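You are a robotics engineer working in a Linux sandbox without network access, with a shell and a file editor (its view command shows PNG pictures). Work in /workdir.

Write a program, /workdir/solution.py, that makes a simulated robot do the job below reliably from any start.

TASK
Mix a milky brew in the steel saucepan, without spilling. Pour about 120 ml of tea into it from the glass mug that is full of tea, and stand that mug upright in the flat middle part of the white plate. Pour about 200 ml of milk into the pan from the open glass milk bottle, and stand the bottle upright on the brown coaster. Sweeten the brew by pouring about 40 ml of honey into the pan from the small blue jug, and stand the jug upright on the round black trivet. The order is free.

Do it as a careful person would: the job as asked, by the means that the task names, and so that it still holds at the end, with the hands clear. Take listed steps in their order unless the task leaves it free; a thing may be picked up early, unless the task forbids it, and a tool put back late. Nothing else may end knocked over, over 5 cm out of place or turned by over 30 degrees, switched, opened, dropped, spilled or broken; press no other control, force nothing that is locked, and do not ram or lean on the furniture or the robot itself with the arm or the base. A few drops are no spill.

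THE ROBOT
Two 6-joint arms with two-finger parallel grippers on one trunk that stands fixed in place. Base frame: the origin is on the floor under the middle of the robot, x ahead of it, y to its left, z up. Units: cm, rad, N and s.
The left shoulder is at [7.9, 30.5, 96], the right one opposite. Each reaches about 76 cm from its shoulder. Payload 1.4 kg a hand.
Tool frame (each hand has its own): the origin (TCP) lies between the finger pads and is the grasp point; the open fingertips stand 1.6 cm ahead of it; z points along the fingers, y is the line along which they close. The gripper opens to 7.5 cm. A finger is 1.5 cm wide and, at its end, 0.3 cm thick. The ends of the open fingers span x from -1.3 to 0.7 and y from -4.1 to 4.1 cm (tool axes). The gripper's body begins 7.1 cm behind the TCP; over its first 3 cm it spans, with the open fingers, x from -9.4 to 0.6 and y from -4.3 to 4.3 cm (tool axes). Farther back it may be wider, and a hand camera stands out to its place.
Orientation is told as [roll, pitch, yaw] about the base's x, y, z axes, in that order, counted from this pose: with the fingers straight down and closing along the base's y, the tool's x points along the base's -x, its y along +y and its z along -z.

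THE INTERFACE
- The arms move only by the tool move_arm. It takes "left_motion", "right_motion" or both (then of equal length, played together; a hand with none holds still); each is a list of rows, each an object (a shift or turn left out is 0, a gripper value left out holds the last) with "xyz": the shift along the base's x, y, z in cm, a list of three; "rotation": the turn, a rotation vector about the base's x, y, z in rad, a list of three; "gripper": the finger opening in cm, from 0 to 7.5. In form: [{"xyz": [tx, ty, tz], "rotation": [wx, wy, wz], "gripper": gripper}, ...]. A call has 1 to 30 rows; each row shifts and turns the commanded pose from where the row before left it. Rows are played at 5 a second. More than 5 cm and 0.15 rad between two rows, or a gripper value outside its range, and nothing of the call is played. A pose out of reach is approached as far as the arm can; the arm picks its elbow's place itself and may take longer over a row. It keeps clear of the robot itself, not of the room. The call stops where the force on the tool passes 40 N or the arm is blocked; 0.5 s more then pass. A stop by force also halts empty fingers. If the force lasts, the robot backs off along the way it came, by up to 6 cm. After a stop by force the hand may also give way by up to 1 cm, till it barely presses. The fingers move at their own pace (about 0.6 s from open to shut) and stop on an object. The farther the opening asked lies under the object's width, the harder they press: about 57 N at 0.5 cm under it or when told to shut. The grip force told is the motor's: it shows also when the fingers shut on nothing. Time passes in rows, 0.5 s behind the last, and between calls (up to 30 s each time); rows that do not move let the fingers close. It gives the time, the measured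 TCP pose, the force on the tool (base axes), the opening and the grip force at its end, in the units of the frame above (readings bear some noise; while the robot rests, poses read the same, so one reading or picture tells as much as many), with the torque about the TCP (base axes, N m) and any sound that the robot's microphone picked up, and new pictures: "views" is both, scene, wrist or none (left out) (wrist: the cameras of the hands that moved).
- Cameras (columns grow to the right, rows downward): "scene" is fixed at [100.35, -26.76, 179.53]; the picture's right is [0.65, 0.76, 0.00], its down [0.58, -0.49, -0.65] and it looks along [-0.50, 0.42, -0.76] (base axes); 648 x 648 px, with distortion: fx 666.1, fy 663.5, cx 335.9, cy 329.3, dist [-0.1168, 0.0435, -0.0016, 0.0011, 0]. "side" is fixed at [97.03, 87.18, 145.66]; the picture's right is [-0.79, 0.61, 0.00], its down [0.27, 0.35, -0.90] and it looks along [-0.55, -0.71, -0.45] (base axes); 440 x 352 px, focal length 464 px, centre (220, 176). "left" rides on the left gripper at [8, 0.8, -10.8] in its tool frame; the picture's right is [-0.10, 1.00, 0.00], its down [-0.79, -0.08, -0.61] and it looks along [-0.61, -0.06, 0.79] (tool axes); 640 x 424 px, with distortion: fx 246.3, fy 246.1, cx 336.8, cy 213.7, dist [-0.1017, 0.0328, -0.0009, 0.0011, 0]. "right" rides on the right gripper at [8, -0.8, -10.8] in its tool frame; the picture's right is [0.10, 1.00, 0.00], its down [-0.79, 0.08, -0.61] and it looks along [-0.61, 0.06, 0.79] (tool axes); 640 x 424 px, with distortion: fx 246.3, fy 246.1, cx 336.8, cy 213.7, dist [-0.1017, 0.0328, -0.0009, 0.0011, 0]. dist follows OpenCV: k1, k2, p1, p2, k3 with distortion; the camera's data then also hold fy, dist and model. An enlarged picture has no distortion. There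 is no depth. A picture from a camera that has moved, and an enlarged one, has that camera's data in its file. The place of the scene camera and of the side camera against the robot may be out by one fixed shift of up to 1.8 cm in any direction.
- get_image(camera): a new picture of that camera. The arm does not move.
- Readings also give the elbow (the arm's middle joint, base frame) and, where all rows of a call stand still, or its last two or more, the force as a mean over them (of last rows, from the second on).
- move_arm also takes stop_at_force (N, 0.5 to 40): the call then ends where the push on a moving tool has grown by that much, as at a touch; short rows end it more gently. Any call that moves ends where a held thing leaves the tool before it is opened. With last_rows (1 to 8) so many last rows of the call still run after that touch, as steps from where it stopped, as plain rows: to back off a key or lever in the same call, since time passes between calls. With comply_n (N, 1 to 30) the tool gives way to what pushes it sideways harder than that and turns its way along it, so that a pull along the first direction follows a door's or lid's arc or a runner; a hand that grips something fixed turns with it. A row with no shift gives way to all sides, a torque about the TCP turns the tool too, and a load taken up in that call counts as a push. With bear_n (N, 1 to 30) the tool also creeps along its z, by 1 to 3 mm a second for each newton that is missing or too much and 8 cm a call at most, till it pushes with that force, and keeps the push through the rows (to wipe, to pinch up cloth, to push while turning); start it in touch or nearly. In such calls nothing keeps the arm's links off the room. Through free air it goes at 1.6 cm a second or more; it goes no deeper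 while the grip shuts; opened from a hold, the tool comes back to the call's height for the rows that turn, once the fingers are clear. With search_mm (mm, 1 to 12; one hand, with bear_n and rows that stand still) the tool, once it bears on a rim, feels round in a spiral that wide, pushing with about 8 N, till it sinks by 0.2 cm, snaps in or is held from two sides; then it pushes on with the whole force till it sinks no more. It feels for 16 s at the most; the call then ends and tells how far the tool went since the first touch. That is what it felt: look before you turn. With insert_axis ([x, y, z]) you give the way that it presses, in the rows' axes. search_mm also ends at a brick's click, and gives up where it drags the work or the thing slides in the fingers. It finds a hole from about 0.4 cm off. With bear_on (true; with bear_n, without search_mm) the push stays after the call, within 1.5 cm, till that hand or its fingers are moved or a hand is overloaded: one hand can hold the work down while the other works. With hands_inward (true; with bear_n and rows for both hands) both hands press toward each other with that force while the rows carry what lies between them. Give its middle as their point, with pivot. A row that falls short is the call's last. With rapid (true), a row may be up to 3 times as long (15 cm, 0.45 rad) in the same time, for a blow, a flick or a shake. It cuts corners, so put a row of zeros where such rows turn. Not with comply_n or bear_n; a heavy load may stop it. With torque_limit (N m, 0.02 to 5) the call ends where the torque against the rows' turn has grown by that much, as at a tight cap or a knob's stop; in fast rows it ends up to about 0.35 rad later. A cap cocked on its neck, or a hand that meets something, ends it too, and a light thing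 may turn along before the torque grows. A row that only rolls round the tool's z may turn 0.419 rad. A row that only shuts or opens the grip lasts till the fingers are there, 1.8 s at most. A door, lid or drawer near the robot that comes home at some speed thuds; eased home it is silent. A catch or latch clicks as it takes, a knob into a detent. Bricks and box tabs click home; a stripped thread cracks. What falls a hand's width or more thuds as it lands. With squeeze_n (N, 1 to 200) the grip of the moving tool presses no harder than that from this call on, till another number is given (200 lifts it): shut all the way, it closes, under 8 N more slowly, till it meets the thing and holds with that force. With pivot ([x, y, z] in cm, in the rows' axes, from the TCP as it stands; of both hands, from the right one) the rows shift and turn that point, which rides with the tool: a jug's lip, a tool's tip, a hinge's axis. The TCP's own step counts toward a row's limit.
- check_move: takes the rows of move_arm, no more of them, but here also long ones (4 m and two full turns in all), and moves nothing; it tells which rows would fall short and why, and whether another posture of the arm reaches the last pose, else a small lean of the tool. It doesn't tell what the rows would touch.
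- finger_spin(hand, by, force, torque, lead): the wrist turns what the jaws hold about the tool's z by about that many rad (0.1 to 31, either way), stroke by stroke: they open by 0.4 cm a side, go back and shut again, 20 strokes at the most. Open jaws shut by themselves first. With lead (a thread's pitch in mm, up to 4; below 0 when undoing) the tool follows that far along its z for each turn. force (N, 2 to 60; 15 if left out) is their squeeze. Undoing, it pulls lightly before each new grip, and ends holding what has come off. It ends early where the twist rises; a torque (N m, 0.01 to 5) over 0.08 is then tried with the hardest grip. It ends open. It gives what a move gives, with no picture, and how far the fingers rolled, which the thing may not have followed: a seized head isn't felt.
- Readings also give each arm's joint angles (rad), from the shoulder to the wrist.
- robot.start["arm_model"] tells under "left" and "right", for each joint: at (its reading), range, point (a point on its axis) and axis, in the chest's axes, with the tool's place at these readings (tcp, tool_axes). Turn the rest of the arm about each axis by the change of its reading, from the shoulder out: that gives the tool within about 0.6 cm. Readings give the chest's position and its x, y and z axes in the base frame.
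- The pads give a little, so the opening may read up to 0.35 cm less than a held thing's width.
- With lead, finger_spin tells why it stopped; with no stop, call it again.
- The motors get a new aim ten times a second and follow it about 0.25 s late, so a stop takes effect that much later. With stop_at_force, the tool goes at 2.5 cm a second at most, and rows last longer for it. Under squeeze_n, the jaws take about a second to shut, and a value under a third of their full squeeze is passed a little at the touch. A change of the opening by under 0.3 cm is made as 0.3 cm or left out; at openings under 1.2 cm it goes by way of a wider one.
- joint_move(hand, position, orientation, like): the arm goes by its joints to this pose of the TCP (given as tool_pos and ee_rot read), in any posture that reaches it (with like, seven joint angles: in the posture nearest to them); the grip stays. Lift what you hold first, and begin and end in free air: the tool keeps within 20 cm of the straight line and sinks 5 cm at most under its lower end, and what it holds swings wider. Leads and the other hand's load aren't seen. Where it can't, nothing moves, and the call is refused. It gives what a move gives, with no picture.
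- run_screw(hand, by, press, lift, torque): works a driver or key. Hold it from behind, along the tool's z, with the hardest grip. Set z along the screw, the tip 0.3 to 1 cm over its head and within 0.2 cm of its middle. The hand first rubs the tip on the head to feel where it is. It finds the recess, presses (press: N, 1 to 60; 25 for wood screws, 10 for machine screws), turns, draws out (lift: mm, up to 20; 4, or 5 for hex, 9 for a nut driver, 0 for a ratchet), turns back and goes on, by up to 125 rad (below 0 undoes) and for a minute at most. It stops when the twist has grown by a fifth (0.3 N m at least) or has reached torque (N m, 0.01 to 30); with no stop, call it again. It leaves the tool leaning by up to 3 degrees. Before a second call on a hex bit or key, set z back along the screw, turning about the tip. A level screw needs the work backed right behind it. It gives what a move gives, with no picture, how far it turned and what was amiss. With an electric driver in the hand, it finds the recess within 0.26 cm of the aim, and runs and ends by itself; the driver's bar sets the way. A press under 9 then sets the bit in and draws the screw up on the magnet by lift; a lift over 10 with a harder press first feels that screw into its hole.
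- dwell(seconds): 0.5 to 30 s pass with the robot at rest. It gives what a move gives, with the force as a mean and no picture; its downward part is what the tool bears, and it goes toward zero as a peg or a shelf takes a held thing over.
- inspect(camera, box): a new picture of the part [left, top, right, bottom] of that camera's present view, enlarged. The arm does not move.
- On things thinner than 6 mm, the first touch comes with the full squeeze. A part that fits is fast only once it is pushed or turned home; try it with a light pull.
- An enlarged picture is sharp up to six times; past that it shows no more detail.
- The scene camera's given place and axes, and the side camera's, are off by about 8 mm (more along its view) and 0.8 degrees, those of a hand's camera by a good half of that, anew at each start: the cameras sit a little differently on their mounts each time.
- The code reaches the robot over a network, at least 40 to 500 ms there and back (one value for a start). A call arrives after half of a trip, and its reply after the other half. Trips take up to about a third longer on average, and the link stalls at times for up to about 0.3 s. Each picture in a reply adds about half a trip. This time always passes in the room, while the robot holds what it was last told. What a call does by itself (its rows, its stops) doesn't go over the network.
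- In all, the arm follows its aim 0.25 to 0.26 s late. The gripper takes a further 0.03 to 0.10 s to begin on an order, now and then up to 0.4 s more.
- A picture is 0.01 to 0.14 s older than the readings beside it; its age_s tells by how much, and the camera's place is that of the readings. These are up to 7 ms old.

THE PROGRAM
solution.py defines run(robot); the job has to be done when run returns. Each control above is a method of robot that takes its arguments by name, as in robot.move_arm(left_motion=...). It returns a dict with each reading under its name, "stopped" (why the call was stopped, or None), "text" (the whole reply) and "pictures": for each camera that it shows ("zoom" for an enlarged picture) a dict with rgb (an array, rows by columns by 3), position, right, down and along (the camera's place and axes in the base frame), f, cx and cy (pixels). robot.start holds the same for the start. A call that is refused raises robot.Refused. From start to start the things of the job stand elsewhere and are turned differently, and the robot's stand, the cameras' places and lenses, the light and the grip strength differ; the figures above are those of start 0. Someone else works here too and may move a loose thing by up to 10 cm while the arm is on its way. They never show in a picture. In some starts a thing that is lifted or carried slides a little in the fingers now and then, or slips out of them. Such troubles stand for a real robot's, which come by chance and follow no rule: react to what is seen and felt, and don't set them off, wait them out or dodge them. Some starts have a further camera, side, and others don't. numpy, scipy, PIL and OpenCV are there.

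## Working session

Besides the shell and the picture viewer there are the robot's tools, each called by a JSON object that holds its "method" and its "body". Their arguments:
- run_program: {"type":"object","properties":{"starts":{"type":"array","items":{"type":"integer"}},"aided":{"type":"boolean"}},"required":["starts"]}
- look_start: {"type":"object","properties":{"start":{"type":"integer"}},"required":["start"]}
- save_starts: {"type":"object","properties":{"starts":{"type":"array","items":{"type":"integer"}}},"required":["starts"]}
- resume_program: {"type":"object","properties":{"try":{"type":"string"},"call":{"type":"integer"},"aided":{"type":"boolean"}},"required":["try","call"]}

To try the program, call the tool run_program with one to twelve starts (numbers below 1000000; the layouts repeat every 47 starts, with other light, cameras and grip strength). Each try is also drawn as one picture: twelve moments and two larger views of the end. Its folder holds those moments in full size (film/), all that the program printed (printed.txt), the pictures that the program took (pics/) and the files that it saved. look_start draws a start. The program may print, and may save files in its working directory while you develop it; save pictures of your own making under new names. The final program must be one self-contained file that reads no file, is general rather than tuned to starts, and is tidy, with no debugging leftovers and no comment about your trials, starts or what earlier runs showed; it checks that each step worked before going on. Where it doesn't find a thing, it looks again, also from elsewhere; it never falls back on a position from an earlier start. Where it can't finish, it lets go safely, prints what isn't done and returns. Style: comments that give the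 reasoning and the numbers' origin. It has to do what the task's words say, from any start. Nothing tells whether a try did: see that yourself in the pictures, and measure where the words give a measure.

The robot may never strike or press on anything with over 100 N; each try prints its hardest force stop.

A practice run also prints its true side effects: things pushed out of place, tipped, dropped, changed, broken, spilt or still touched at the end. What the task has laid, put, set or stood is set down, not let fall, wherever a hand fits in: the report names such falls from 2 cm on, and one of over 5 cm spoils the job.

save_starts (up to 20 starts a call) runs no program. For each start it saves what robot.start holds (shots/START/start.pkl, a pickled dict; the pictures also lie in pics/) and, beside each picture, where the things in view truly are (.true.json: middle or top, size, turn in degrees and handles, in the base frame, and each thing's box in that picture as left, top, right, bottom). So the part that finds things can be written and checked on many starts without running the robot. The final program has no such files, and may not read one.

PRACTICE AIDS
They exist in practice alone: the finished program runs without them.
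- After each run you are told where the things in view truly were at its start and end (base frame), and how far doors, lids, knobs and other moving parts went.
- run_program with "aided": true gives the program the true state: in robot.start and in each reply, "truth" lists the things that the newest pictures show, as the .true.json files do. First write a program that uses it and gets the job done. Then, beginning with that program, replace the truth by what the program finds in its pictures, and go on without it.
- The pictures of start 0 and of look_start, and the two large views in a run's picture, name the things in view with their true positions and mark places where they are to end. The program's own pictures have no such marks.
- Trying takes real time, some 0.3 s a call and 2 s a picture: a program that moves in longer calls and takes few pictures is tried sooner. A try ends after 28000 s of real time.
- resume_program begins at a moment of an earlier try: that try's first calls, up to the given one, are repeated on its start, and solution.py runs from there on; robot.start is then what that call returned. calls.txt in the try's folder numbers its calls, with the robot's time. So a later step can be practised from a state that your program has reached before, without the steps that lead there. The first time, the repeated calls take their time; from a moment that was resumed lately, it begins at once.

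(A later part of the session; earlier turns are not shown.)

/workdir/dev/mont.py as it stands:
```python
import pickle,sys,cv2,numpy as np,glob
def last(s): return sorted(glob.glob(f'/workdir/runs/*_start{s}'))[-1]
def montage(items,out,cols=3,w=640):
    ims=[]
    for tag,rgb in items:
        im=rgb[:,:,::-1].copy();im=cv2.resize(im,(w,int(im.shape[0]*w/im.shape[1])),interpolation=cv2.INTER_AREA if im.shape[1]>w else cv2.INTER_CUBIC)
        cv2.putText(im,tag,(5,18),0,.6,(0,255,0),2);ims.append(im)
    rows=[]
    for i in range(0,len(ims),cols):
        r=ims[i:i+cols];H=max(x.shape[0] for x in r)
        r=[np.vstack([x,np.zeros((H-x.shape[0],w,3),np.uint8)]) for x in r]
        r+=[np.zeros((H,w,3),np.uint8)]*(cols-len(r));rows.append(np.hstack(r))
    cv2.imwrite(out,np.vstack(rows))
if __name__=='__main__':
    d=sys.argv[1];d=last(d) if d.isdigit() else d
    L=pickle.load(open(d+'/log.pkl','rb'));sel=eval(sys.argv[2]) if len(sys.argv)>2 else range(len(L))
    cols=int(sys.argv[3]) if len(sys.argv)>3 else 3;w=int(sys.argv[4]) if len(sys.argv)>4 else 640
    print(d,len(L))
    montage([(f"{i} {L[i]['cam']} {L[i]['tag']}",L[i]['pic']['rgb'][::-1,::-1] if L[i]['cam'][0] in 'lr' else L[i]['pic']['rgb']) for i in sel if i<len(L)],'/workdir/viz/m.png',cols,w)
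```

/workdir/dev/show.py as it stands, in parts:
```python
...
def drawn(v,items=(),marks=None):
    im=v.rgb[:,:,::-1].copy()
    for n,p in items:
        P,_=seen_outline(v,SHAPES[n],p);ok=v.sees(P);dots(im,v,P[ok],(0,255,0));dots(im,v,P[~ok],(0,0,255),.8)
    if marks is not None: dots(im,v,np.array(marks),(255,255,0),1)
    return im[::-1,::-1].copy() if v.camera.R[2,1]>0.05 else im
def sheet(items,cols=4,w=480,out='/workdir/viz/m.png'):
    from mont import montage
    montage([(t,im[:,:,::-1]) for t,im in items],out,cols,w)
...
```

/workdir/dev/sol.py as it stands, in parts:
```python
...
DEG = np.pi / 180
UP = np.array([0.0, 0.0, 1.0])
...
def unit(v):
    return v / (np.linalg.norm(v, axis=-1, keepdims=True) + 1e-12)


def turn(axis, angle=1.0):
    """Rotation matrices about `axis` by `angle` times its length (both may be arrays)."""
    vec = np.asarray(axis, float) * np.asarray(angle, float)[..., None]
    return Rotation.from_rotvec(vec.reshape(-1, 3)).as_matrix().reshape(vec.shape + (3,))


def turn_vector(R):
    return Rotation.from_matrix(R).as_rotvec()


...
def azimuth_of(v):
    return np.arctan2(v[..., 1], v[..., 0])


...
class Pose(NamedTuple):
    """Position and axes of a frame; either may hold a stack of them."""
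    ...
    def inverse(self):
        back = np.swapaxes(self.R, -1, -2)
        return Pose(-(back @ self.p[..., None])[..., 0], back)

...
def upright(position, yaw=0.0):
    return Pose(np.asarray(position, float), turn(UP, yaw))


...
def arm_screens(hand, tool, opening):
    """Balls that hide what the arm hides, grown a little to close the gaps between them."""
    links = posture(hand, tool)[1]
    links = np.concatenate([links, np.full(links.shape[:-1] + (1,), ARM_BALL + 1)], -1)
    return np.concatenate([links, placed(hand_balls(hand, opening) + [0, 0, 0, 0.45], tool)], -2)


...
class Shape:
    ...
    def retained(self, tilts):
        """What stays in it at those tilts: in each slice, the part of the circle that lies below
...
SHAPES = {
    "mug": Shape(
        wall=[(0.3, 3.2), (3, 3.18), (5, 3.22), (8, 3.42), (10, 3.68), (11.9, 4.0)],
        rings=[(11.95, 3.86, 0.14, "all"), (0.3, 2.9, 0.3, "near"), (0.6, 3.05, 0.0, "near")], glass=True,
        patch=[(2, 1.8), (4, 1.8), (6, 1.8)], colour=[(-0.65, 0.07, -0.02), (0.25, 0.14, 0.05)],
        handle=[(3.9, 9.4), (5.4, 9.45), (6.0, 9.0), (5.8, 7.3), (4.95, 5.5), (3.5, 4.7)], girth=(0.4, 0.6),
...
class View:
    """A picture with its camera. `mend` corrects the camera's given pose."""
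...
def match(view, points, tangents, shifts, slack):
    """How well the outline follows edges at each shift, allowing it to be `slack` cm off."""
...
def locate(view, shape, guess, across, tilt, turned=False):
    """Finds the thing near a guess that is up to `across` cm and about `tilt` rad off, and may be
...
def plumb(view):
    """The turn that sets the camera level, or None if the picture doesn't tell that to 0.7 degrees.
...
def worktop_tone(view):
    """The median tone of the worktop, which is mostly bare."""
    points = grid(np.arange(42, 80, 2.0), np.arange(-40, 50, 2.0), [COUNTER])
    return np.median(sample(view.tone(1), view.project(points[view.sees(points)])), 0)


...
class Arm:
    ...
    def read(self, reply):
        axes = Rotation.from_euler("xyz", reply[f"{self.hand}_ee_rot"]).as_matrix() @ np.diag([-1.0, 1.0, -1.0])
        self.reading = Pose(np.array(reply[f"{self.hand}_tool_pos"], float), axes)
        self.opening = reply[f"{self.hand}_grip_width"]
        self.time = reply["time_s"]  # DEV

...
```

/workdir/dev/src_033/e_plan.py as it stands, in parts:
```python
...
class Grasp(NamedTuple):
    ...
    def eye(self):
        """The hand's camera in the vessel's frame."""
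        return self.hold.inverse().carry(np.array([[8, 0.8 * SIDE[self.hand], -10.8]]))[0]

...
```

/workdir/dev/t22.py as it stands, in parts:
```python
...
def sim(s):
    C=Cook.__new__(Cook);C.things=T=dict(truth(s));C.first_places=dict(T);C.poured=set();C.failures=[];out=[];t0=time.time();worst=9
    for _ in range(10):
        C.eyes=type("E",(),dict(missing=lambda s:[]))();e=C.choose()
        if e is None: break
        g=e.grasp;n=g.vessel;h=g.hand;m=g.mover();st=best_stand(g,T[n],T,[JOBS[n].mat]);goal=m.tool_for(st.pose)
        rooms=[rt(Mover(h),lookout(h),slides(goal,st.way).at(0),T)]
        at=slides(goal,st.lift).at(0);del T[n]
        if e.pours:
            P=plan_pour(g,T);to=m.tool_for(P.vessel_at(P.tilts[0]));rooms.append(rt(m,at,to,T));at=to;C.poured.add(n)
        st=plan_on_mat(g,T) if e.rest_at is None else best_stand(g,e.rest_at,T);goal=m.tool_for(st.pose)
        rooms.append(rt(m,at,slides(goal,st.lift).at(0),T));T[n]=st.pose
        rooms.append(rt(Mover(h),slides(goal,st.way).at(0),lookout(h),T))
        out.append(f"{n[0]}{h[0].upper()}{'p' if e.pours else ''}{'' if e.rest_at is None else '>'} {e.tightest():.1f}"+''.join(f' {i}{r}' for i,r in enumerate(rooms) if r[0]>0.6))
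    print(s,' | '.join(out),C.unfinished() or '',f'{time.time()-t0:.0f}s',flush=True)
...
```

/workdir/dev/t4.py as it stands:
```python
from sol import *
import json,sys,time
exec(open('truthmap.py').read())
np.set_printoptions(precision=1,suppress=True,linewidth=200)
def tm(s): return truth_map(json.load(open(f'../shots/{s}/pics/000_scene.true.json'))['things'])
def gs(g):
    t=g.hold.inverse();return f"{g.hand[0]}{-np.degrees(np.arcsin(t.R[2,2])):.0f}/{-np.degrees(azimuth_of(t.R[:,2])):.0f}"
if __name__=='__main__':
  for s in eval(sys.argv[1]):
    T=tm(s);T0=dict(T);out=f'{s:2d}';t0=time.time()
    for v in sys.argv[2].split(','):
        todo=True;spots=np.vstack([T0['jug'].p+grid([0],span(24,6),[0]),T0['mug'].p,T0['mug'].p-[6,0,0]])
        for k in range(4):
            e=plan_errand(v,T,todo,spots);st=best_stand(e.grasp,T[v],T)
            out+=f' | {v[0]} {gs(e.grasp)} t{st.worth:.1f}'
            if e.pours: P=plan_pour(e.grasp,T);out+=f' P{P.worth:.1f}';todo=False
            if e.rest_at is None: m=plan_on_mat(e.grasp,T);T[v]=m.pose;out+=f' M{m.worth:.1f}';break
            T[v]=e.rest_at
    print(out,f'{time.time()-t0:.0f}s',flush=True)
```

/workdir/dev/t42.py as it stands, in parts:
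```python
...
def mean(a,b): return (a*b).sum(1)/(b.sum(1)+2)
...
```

```bash
cd /workdir/dev; export OMP_NUM_THREADS=1 OPENBLAS_NUM_THREADS=1; sed -i 's/dict(missing=lambda s:\[\])/dict(missing=lambda s:[],missed=set())/' t22.py; timeout 200 python3 t22.py "[34]"; ls ../runs/037_start300/pics | grep png | awk -F_ '$1>=376 && $1<=460' | tr '\n' ' '; python3 - <<'EOF'
import glob,cv2,numpy as np
from mont import montage
P='/workdir/runs/037_start300/pics/'
fs=[f for f in sorted(glob.glob(P+'*.png')) if int(f.split('/')[-1][:3]) in (377,379,382,383,384,397,398,401,402,430,433,440,442,443,444,447,457,458)]
montage([(f.split('/')[-1],cv2.imread(f)[::(-1 if 'left' in f else 1),::(-1 if 'left' in f else 1),::-1]) for f in fs],'/workdir/viz/m.png',5,380)
EOF
```

```text
34 jR> 2.1 | jLp> 2.1 | jR 2.1 | mLp 1.6 | bLp 1.5  24s
385_left.png 398_left.png 399_left.png 401_scene.png 402_side.png 405_scene.png 407_scene.png 412_left.png 413_zoom.png 414_zoom.png 416_left.png 418_scene.png 421_left.png 422_zoom.png 423_zoom.png 437_zoom.png 438_scene.png 441_scene.png 442_side.png 444_left.png 445_zoom.png 447_zoom.png 449_zoom.png 453_zoom.png 455_zoom.png 
```

View /workdir/viz/m.png

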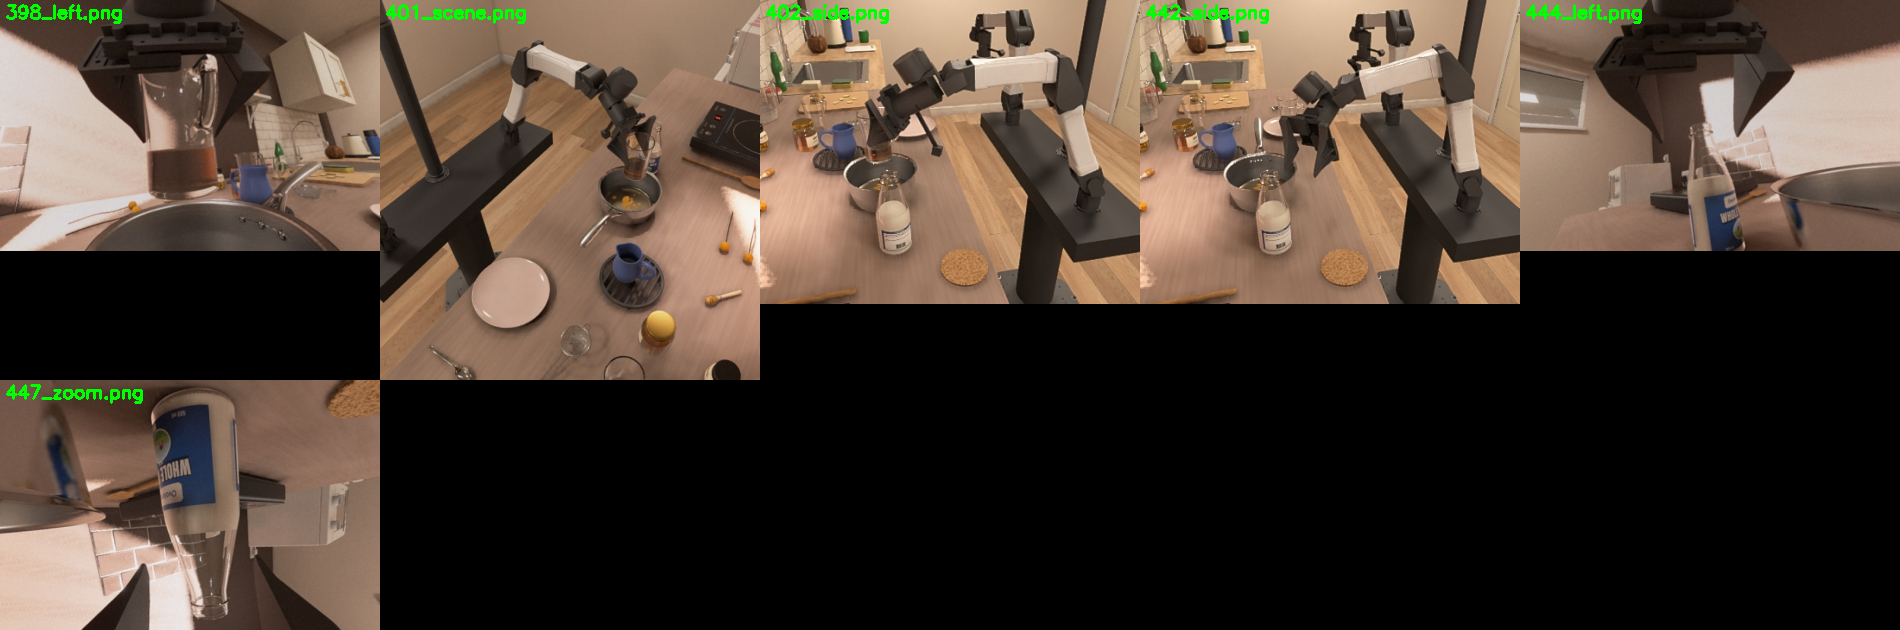

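```bash
cd /workdir/dev; export OMP_NUM_THREADS=1 OPENBLAS_NUM_THREADS=1; python3 - <<'EOF'
import glob,cv2,numpy as np
from mont import montage
P='/workdir/runs/037_start300/pics/'
fs=[f for f in sorted(glob.glob(P+'*.png')) if int(f.split('/')[-1][:3])>=455]
print([f.split('/')[-1] for f in fs])
montage([(f.split('/')[-1],cv2.imread(f)[::(-1 if 'left' in f else 1),::(-1 if 'left' in f else 1),::-1]) for f in fs][:30],'/workdir/viz/m.png',6,320)
P='/workdir/runs/037_start222/pics/'
fs=sorted(glob.glob(P+'*.png'))[:42]
montage([(f.split('/')[-1],cv2.imread(f)[::(-1 if 'left' in f or 'right' in f else 1),::(-1 if 'left' in f or 'right' in f else 1),::-1]) for f in fs],'/workdir/viz/m2.png',7,270)
EOF
```

```text
['455_zoom.png', '461_zoom.png', '467_zoom.png', '471_left.png', '474_left.png', '475_left.png', '477_scene.png', '479_scene.png', '480_zoom.png', '481_side.png', '483_left.png', '484_zoom.png', '485_zoom.png', '488_left.png', '498_left.png', '499_left.png', '503_scene.png', '504_zoom.png', '506_left.png', '507_zoom.png', '508_zoom.png', '517_zoom.png', '518_scene.png', '519_zoom.png']
```

View /workdir/viz/m.png

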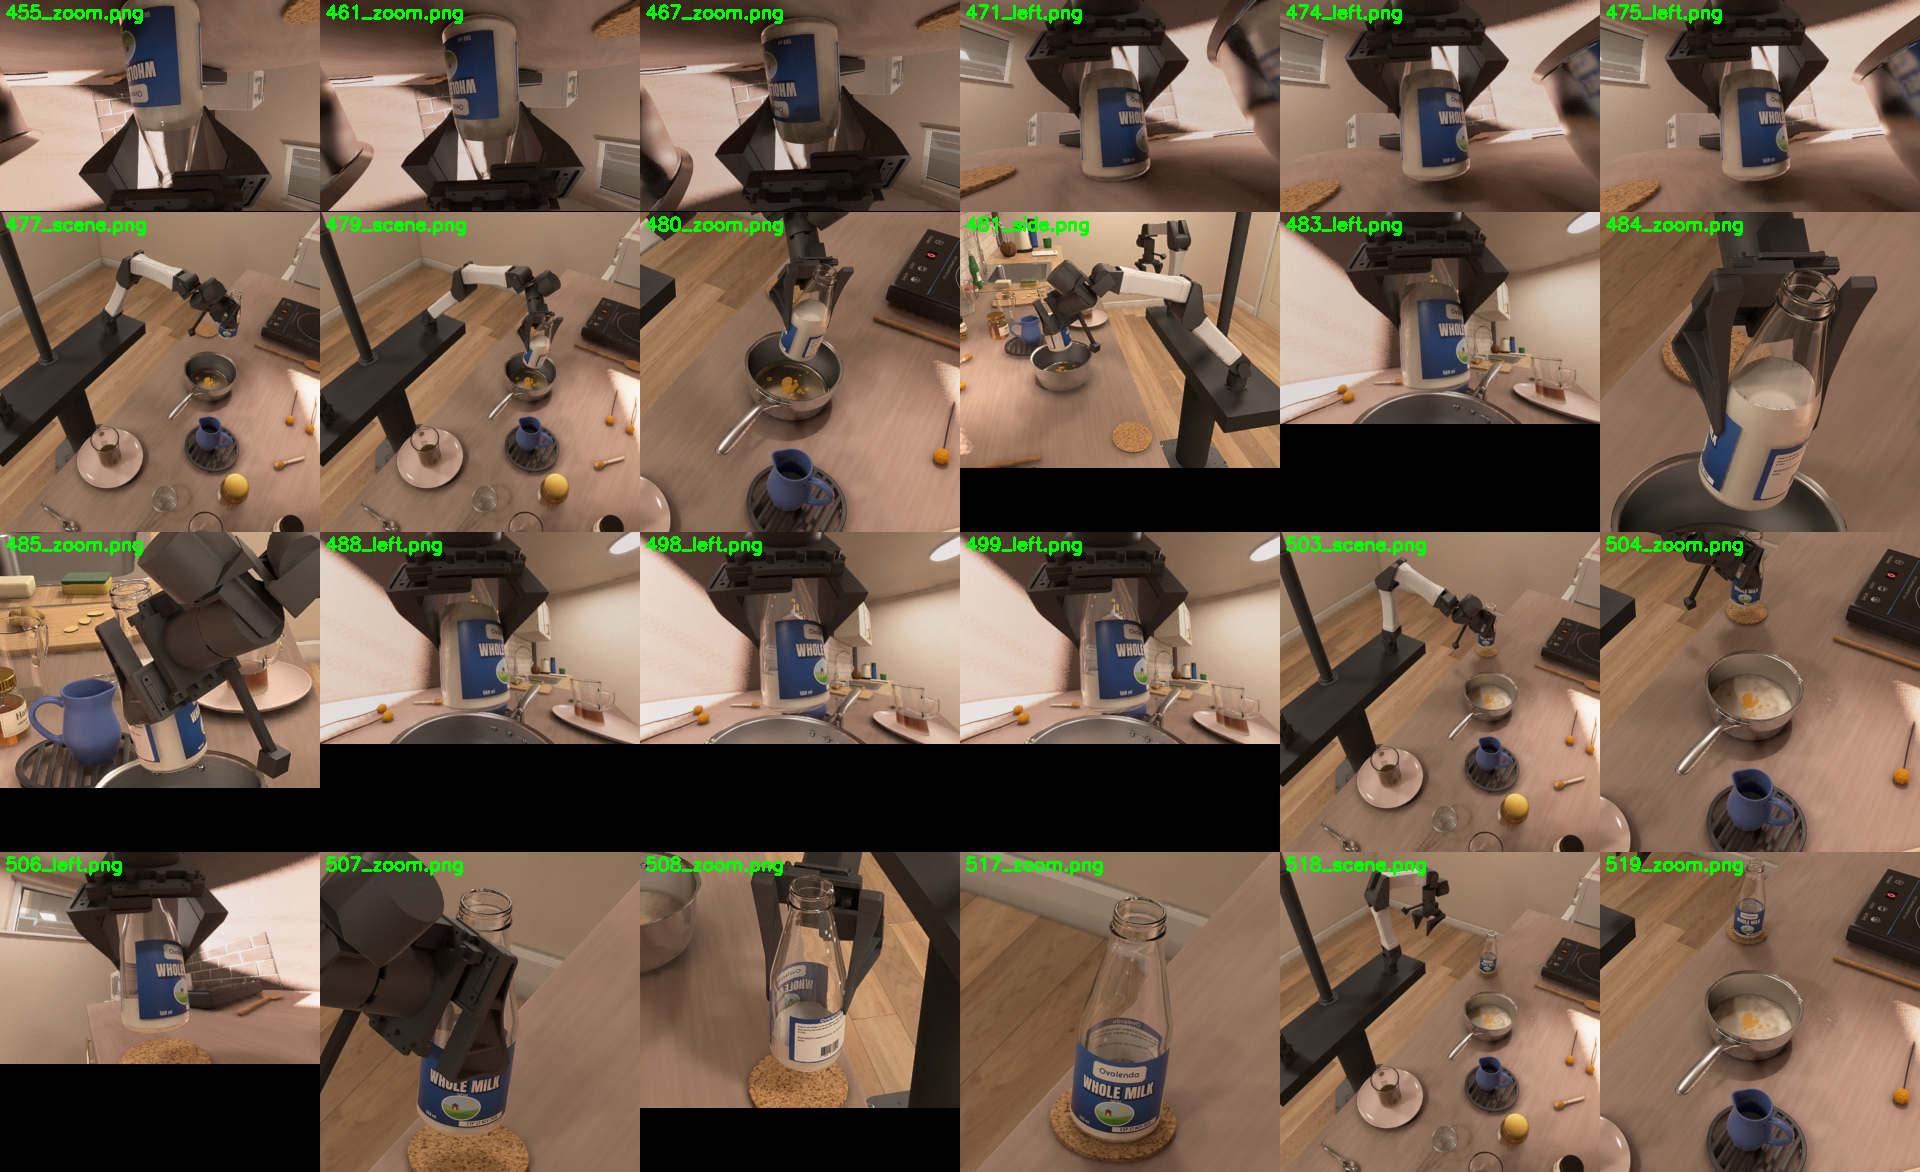

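View /workdir/viz/m2.png

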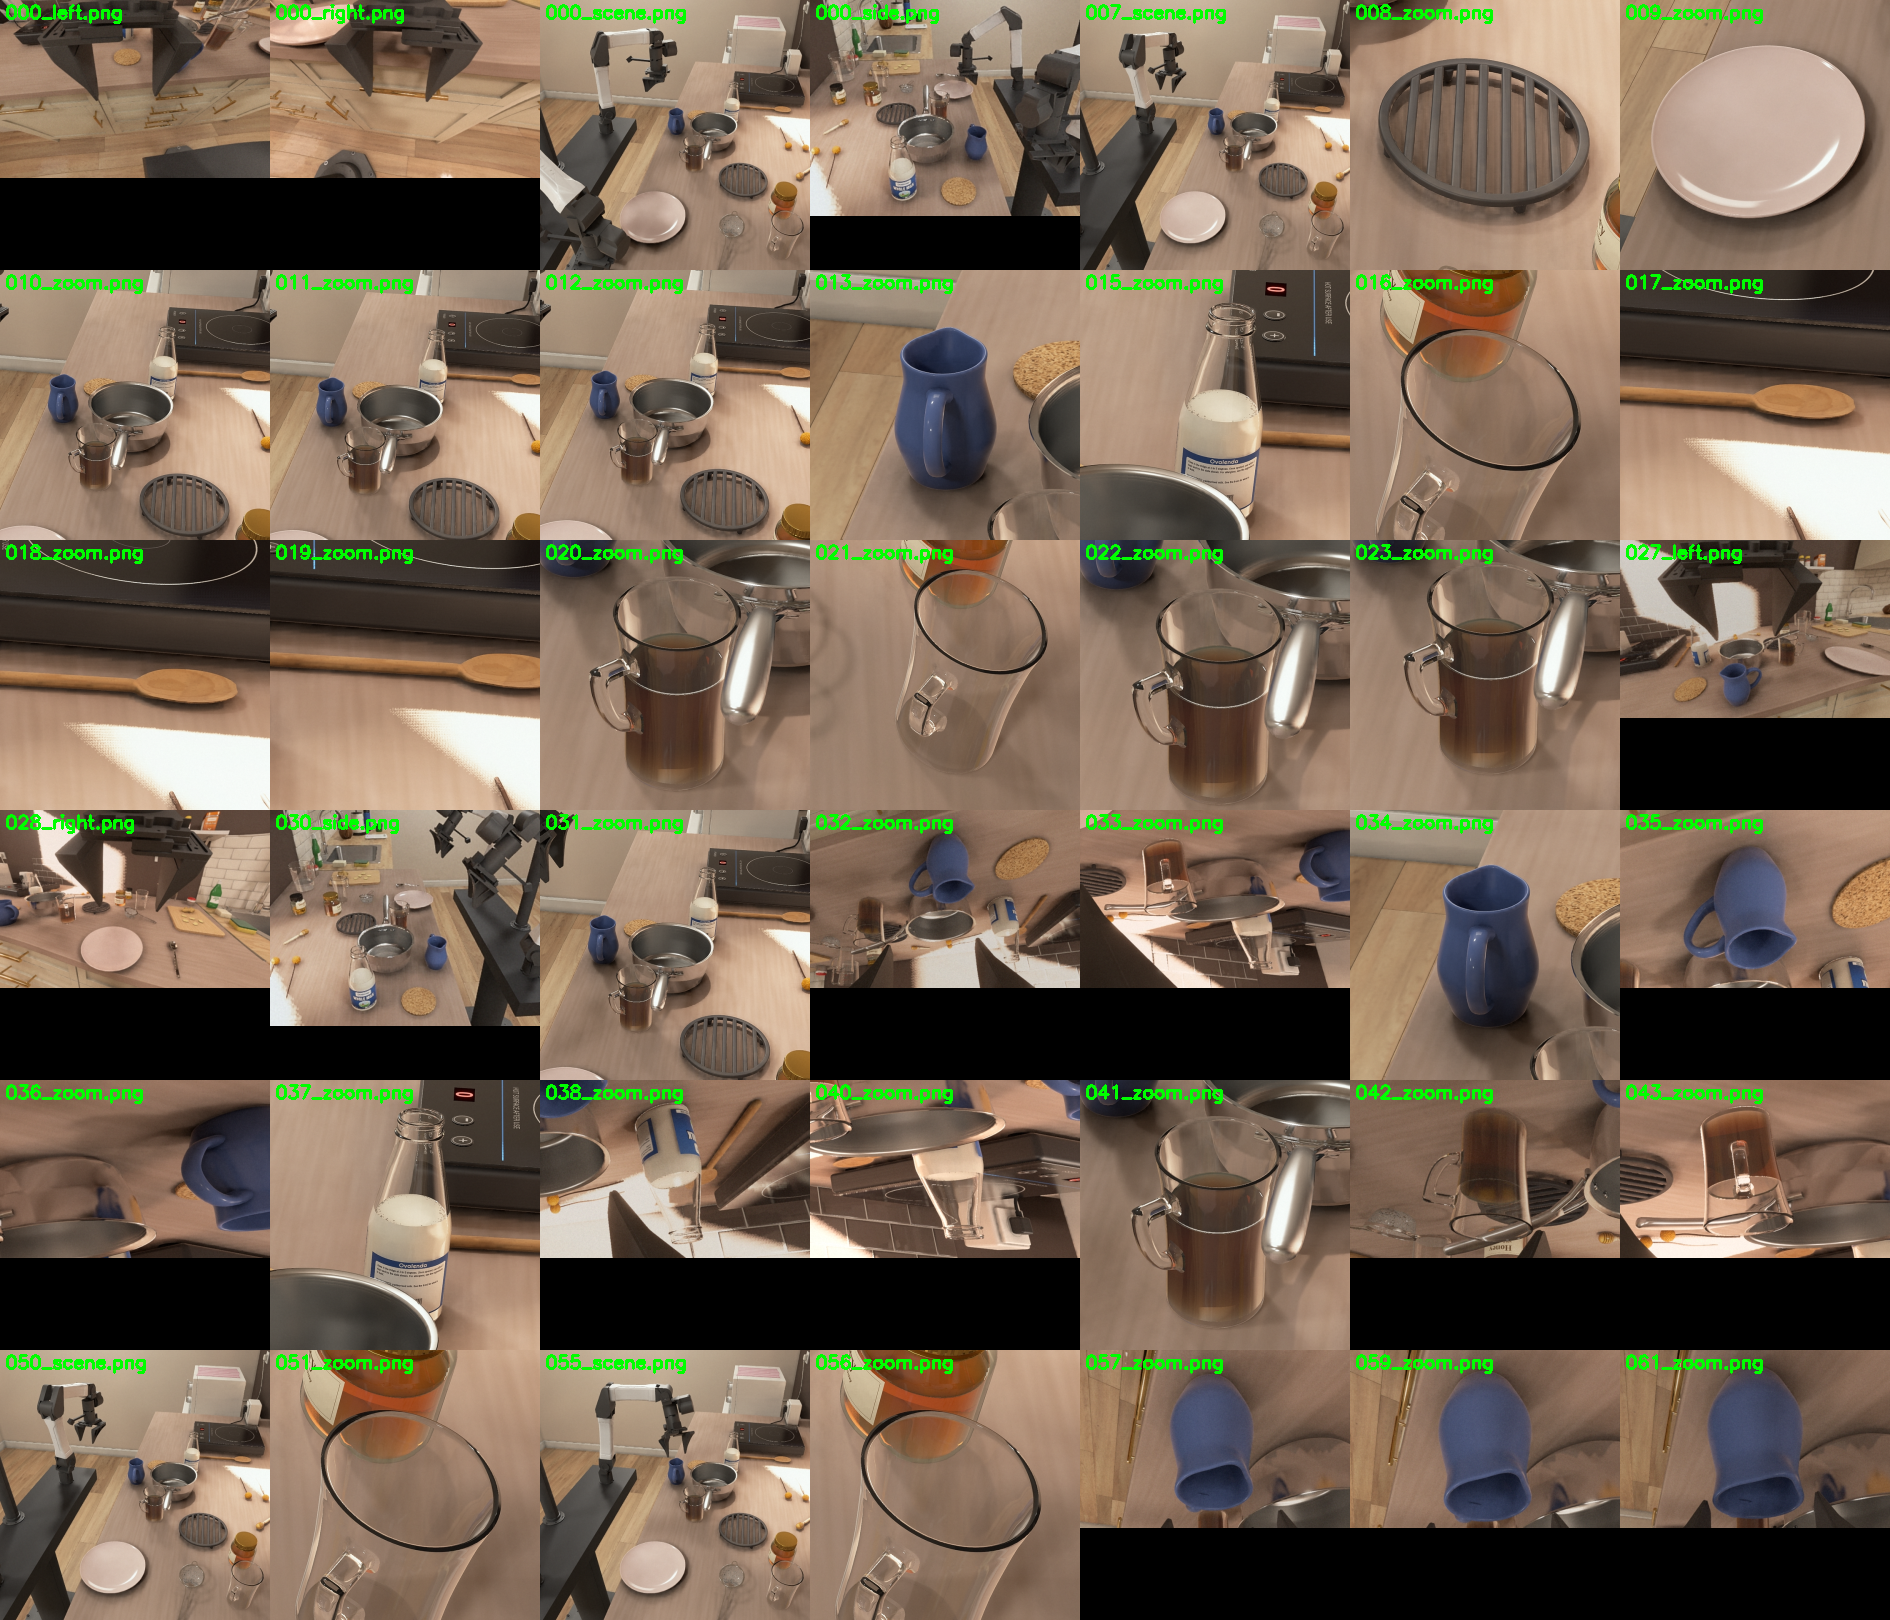

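```bash
cd /workdir/dev; export OMP_NUM_THREADS=1 OPENBLAS_NUM_THREADS=1; cat > t81.py <<'EOF'
from show import *
import json,sol
sol.keep=lambda *a,**k:None
def load(run,n):
    f=glob.glob(f'/workdir/runs/{run}/pics/{n:03d}_*.png')[0];j=json.load(open(f[:-4]+'.json'));j['rgb']=cv2.imread(f)[...,::-1].copy();return j
if __name__=='__main__':
    run='037_start300';print({k:v for k,v in load(run,483).items() if k!='rgb'})
EOF
python3 t81.py; grep -h "^plumb" ../runs/036_start*/out.txt | sed 's/  */ /g' | tr '\n' ';' | cut -c1-3000
```

```text
{'position': [54.04, 32.25, 109.36], 'right': [0.7842, 0.6182, 0.0539], 'down': [-0.1955, 0.1637, 0.9669], 'along': [0.5889, -0.7688, 0.2493], 'f': 246.3, 'cx': 336.8, 'cy': 213.7, 'fy': 246.1, 'dist': [-0.1017, 0.0328, -0.0009, 0.0011, 0], 'model': 'radial', 'age_s': 0.023}
plumb held None;plumb held None;plumb held None;plumb held None;plumb None;plumb None;plumb held [-0.43 2.41 0. ];plumb held None;plumb [-1.41 -2.24 0. ];plumb held None;plumb held None;plumb [-0.14 -0.48 0. ];plumb held None;plumb held [-0. 0.35 0. ];plumb None;plumb held None;plumb held [ 1.05 -0.34 0. ];plumb [1.75 0.26 0. ];plumb held None;plumb held None;plumb held None;plumb [-2.26 5.36 0. ];plumb held [-1.17 -0. 0. ];plumb held [ 1.02 -0.22 0. ];plumb [-0.07 -0.35 0. ];plumb held [0.53 0.27 0. ];plumb held [-1.75 -1.07 0. ];plumb held None;plumb held None;plumb held None;plumb held None;plumb None;plumb held [3.39 0.68 0. ];plumb held None;plumb [-2.4 -1.77 0. ];plumb held [0.61 0.18 0. ];plumb held [ 1.75 -1.4 0. ];plumb held None;plumb held None;plumb held None;plumb [-1.39 3.86 0. ];plumb held [-1.09 -0.24 0. ];plumb held [ 0.71 -0.36 0. ];plumb [-0.77 0.35 0. ];plumb held [-1.4 -0.72 0. ];plumb held [-0.06 -0.29 0. ];plumb held None;plumb held None;plumb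 held None;plumb held None;plumb [2.07 4.71 0. ];plumb held None;plumb held [-0.1 1.06 0. ];plumb [-0.7 -2.08 0. ];plumb held [-0.03 0.34 0. ];plumb [-0.4 -0.39 0. ];plumb held [0.35 0.7 0. ];plumb held [-4.15 -0.14 0. ];plumb None;plumb held [-1.73 0.35 0. ];plumb held [ 1.47 -0.98 0. ];plumb held None;plumb held None;plumb held None;plumb [-0.18 1.75 0. ];plumb held None;plumb held [-0. 0.99 0. ];plumb held None;plumb held None;plumb None;plumb held [2. 0.28 0. ];plumb held [ 0.48 -0.06 0. ];plumb [-1.83 0. 0. ];plumb held None;plumb held [ 1.4 -1.53 0. ];plumb held None;plumb held None;plumb held None;plumb held None;plumb [2.61 0.23 0. ];plumb held None;plumb held [0.54 1.14 0. ];plumb [1.05 1.75 0. ];plumb held [ 0.57 -0.15 0. ];plumb [-3.16 3.64 0. ];plumb held None;plumb held [3.87 0.12 0. ];plumb held None;plumb held None;plumb held None;plumb held None;plumb [-0.65 3.8 0. ];plumb held None;plumb held [0.16 0.35 0. ];plumb [-0.02 0.36 0. ];plumb held [0.09 0.58 0. ];plumb [-1.63 -0.71 0. ];plumb held [ 1.05 -0. 0. ];plumb held [-2.39 -1.05 0. ];plumb held None;plumb held None;plumb held None;plumb held None;plumb [0.12 2.31 0. ];plumb held [-0.01 2.51 0. ];plumb held [ 0.17 -0.36 0. ];plumb [-1.78 -0.17 0. ];plumb held None;plumb held [-0.13 1.86 0. ];plumb [-0.72 0.71 0. ];plumb held [-0.44 -0.34 0. ];plumb held None;plumb held None;plumb held None;plumb held None;plumb held None;plumb [-1.01 1.41 0. ];plumb held [0. 2.44 0. ];plumb held [-0.02 -0.12 0. ];plumb [-0.67 0. 0. ];plumb held [-2.09 -0.69 0. ];plumb held [-0.41 1.75 0. ];
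```

```bash
cd /workdir/dev; export OMP_NUM_THREADS=1 OPENBLAS_NUM_THREADS=1; cat > t82.py <<'EOF'
from t81 import *
run='037_start300';S=SHAPES['bottle']
def cam0():
    j=load(run,0) ; return j
c=np.array([[0.10,1,0],[-.79,.08,-.61],[-.61,.06,.79]]);c[:,1]*=[1,-1,-1];c[0,0]*=-1
U,_,Vt=np.linalg.svd(c.T);mount=Pose(np.array([8,.8,-10.8]),U@Vt)
for n in (444,471,475,483,488,498,506):
    v=View(load(run,n));tool=v.camera@mount.inverse()
    v.screens=arm_screens('left',tool,7.0);v.screens=v.screens[np.linalg.norm(v.screens[:,:3]-v.eye,axis=1)>v.screens[:,3]+2.5]
    t=plumb(v)
    az=azimuth_of(tool.R[:,2]);print(n,'tool',tool.p,'pitch',round(np.degrees(np.arcsin(-tool.R[2,2])),1),'roll',round(np.degrees(np.arcsin(tool.R[2,1])),1),'az',round(az/DEG),'plumb',None if t is None else turn_vector(t)/DEG)
    if n==483: T=tool
items=[]
for n in (484,485):
    v=View(load(run,n));v.white=worktop_tone(View(load(run,477 if n==484 else 481)));v.screens=arm_screens('left',T,7.0)
    best=None
    for tx in (-8,0,8):
      for ty in (-8,0,8):
        R=turn([tx*DEG,ty*DEG,0]);g=Pose(T.p-R@(7*UP)-UP,R)
        g=g@upright(np.zeros(3),azimuth_of(-T.R[:,2])+45*DEG)
        p,s=locate(v,S,g,3,0.06,True)
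        if best is None or s>best[1]: best=p,s
    print(n,best[0].p,best[0].R[:2,2]/DEG,round(best[1],2),'along',v.camera.R[:,2]);items.append((str(n),drawn(v,[('bottle',best[0])])))
for n in (483,488): items.append((str(n),load(run,n)['rgb'][::-1,::-1,::-1].copy()))
sheet(items,2,700)
EOF
python3 t82.py
```

```text
444 tool [ 52.12  31.28 106.16] pitch 18.6 roll 1.2 az 51 plumb [0.41 2.4  0.  ]
471 tool [59.28 39.3  98.11] pitch 23.0 roll -1.9 az 49 plumb [-0.41  2.5   0.  ]
475 tool [ 59.21  39.24 100.1 ] pitch 24.5 roll -0.6 az 49 plumb None
483 tool [ 62.01  21.86 112.49] pitch 23.2 roll -2.2 az -50 plumb None
488 tool [ 61.56  21.55 112.84] pitch 23.2 roll -2.8 az -51 plumb None
498 tool [ 61.65  21.31 112.75] pitch 21.7 roll -4.1 az -51 plumb [3.92 7.04 0.  ]
506 tool [ 45.    48.76 103.2 ] pitch 23.1 roll -2.6 az 60 plumb [-0.85  2.8   0.  ]
484 [ 59.81  23.8  101.9 ] [6.28 5.98] 1.28 along [-0.37  0.58 -0.73]
485 [ 61.62  23.61 104.35] [7.32 2.6 ] 0.82 along [-0.17 -0.86 -0.48]
```

View /workdir/viz/m.png

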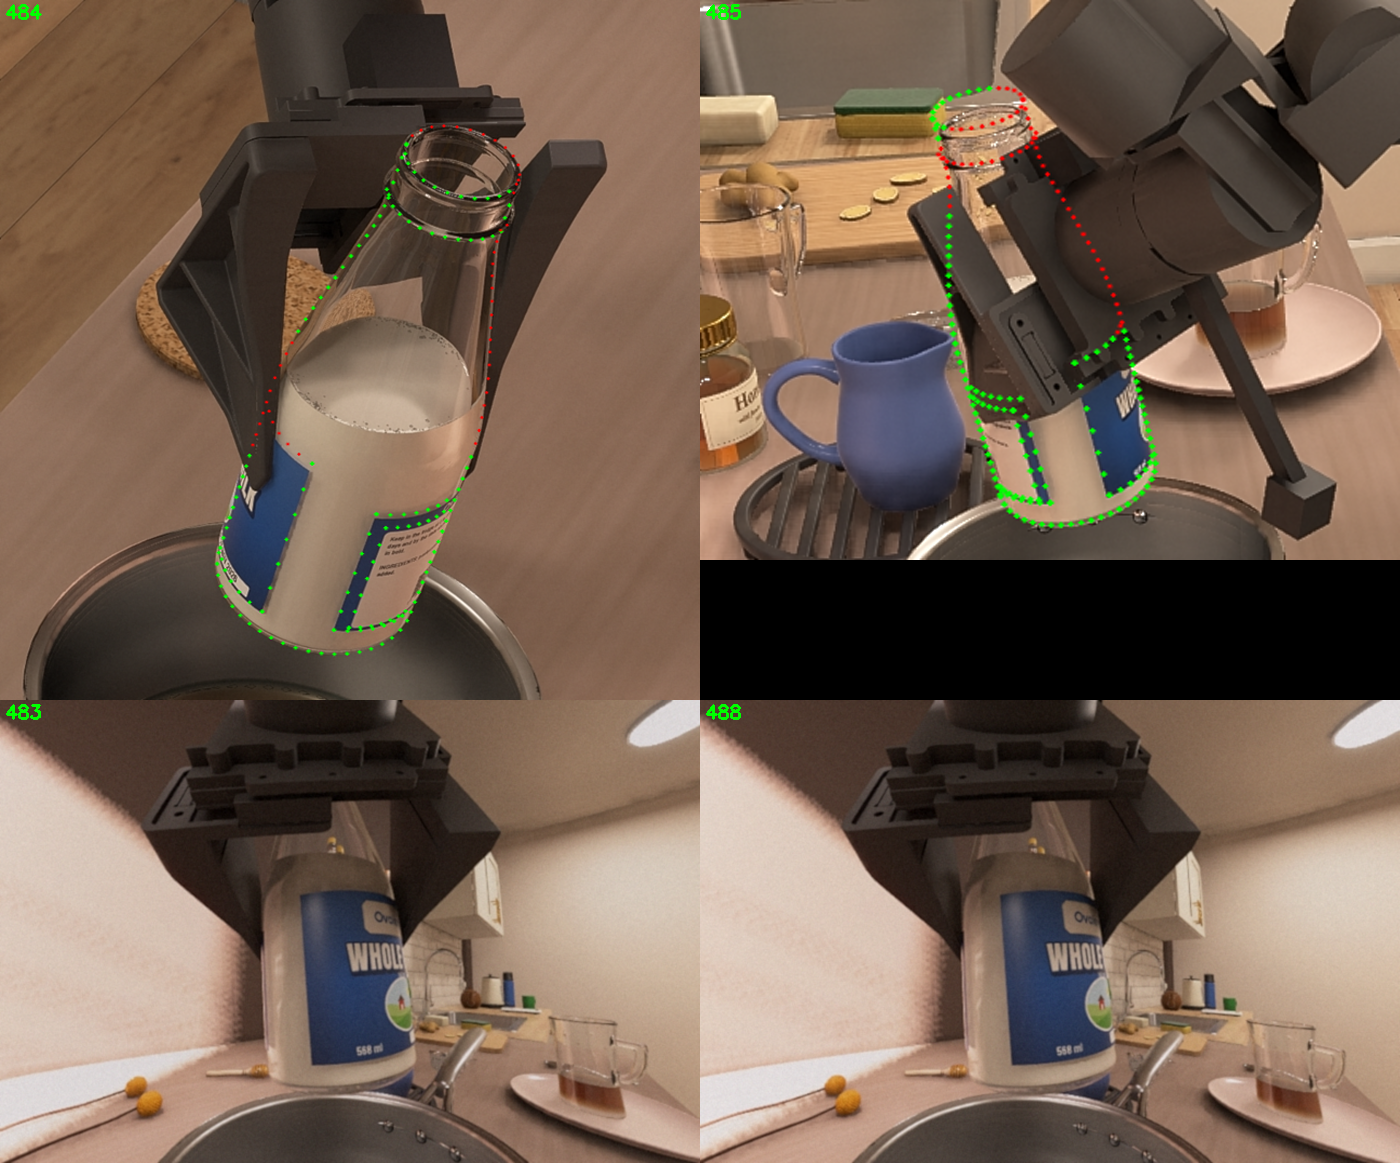

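```bash
cd /workdir/dev; export OMP_NUM_THREADS=1 OPENBLAS_NUM_THREADS=1; cat > t83.py <<'EOF'
from show import *
import re,os
rows=[]
for d in sorted(glob.glob('/workdir/runs/03[2346]_start*')):
    if not os.path.exists(d+'/log.pkl'): continue
    L,V=pickle.load(open(d+'/log.pkl','rb'));txt=open(d+'/out.txt').read().split('\n')
    for name in ('bottle','mug'):
        G=[v for v in V if v['tag']=='gauge' and v['name']==name]
        if len(G)<2 or not G[0]['volume'] or not G[1]['volume']: continue
        it=next(i for i,l in enumerate(txt) if l.startswith('top '+name));top=float(txt[it].split()[2]);read=float(txt[it].split()[4])
        ip=max(i for i in range(it) if txt[i].startswith('plumb held'));pl='None' not in txt[ip]
        n=int(re.match(r'\s+#(\d+)',txt[it-1])[1]);k,kw,r=L[n-1];h='left' if 'left_motion' in kw else 'right'
        R=Rotation.from_euler('xyz',r[h+'_ee_rot']).as_matrix()@np.diag([-1.,1,-1])
        hv=[v for v in V if v['tag']=='hold' and v['call']==G[0]['call']][0];hold=Pose(*hv['tool']).inverse()@Pose(*hv['pose'])
        toward=unit((R@hold.R)[:,2]*[1,1,0])[:2]
        S=SHAPES[name];tl=np.arange(110,30,-.5)*DEG;bias=read-np.interp(G[1]['volume'],S.retained(tl),tl)/DEG
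        obs=[]
        for v in V:
            if v['tag'].startswith('load') and v['name']==name and 0<G[0]['call']-v['call']<6:
                f,l=Pose(*v['pose']),Pose(*v['load']);s=unit(np.cross(l.p-v['cam'][0],UP))[:2];dl=(f.R[:2,2]-l.R[:2,2])/DEG
                obs.append((s,dl,v['sure']))
        rows.append((d[-12:],name,pl,bias,toward,obs))
pickle.dump(rows,open('lean.pkl','wb'))
for name in ('bottle','mug'):
  for pl in (True,False):
    R=[r for r in rows if r[1]==name and r[2]==pl];b=np.array([r[3] for r in R]);print(name,'plumb',pl,len(R),'bias',b.mean().round(1),b.std().round(1),b.min().round(1),b.max().round(1))
    for prior,sa,sl in ((3,1,99),(3,1,4),(2,1,99),(1,1,99)):
        P=[]
        for r in R:
            W=np.eye(2)/prior**2;p=np.zeros(2)
            for s,dl,sure in r[5]:
                if sure>0.6: A=np.outer(s,s)/sa**2+(np.eye(2)-np.outer(s,s))/sl**2;W=W+A;p=p+A@dl
            P.append(np.linalg.solve(W,p)@r[4])
        P=np.array(P);print('   ',prior,sa,sl,'mended',(b+P).mean().round(1),(b+P).std().round(2),'max',np.abs(b+P-(b+P).mean()).max().round(1),'pred std',P.std().round(2),'corr',np.corrcoef(b,-P)[0,1].round(2))
    print('    across',np.array([s@dl for r in R for s,dl,u in r[5] if u>.6]).std().round(2),'no obs',sum(not any(u>.6 for _,_,u in r[5]) for r in R))
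EOF
python3 t83.py; grep -h "resect by" ../runs/03[46]_start*/out.txt | head -0; python3 - <<'EOF'
import glob,ast
from collections import Counter
c=Counter()
for d in sorted(glob.glob('/workdir/runs/03[2346]_start*')):
    seen=Counter()
    for l in open(d+'/out.txt'):
        if l.startswith('errand'): break
        if l.startswith('resect by'): seen.update(ast.literal_eval(l[10:]))
    for n in ("trivet", "plate", "pan", "jug", "bottle", "coaster", "mug"): c[n,min(seen[n],2)]+=1
print(sorted(c.items()))
EOF
```

```text
bottle plumb True 36 bias 3.8 1.3 0.4 6.4
    3 1 99 mended 3.3 1.55 max 4.2 pred std 0.71 corr -0.11
    3 1 4 mended 3.3 1.5 max 3.8 pred std 0.67 corr -0.08
    2 1 99 mended 3.3 1.48 max 3.8 pred std 0.57 corr -0.13
    1 1 99 mended 3.4 1.4 max 3.5 pred std 0.38 corr -0.14
    across 2.1 no obs 0
bottle plumb False 10 bias 2.5 1.8 0.4 6.2
    3 1 99 mended 1.6 2.1 max 4.0 pred std 0.97 corr -0.1
    3 1 4 mended 1.6 2.2 max 4.3 pred std 1.09 corr -0.12
    2 1 99 mended 1.7 2.08 max 4.0 pred std 0.81 corr -0.17
    1 1 99 mended 2.0 2.03 max 3.7 pred std 0.56 corr -0.31
    across 1.93 no obs 0
mug plumb True 32 bias 3.0 1.8 1.1 11.4
    3 1 99 mended 3.0 2.17 max 10.7 pred std 0.98 corr -0.19
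    3 1 4 mended 3.0 2.11 max 10.7 pred std 0.88 corr -0.19
    2 1 99 mended 3.0 1.96 max 9.8 pred std 0.71 corr -0.1
    1 1 99 mended 3.0 1.81 max 9.1 pred std 0.4 corr -0.01
    across 1.7 no obs 0
mug plumb False 14 bias 3.2 3.1 0.2 13.4
    3 1 99 mended 2.8 3.8 max 12.9 pred std 1.25 corr -0.41
    3 1 4 mended 2.7 3.7 max 12.7 pred std 1.24 corr -0.32
    2 1 99 mended 2.9 3.61 max 12.3 pred std 0.91 corr -0.45
    1 1 99 mended 3.1 3.3 max 11.1 pred std 0.41 corr -0.42
    across 1.58 no obs 0
[(('bottle', 1), 10), (('bottle', 2), 38), (('coaster', 0), 2), (('coaster', 1), 13), (('coaster', 2), 33), (('jug', 1), 1), (('jug', 2), 47), (('mug', 0), 2), (('mug', 1), 5), (('mug', 2), 41), (('pan', 2), 48), (('plate', 1), 1), (('plate', 2), 47), (('trivet', 1), 2), (('trivet', 2), 46)]
```

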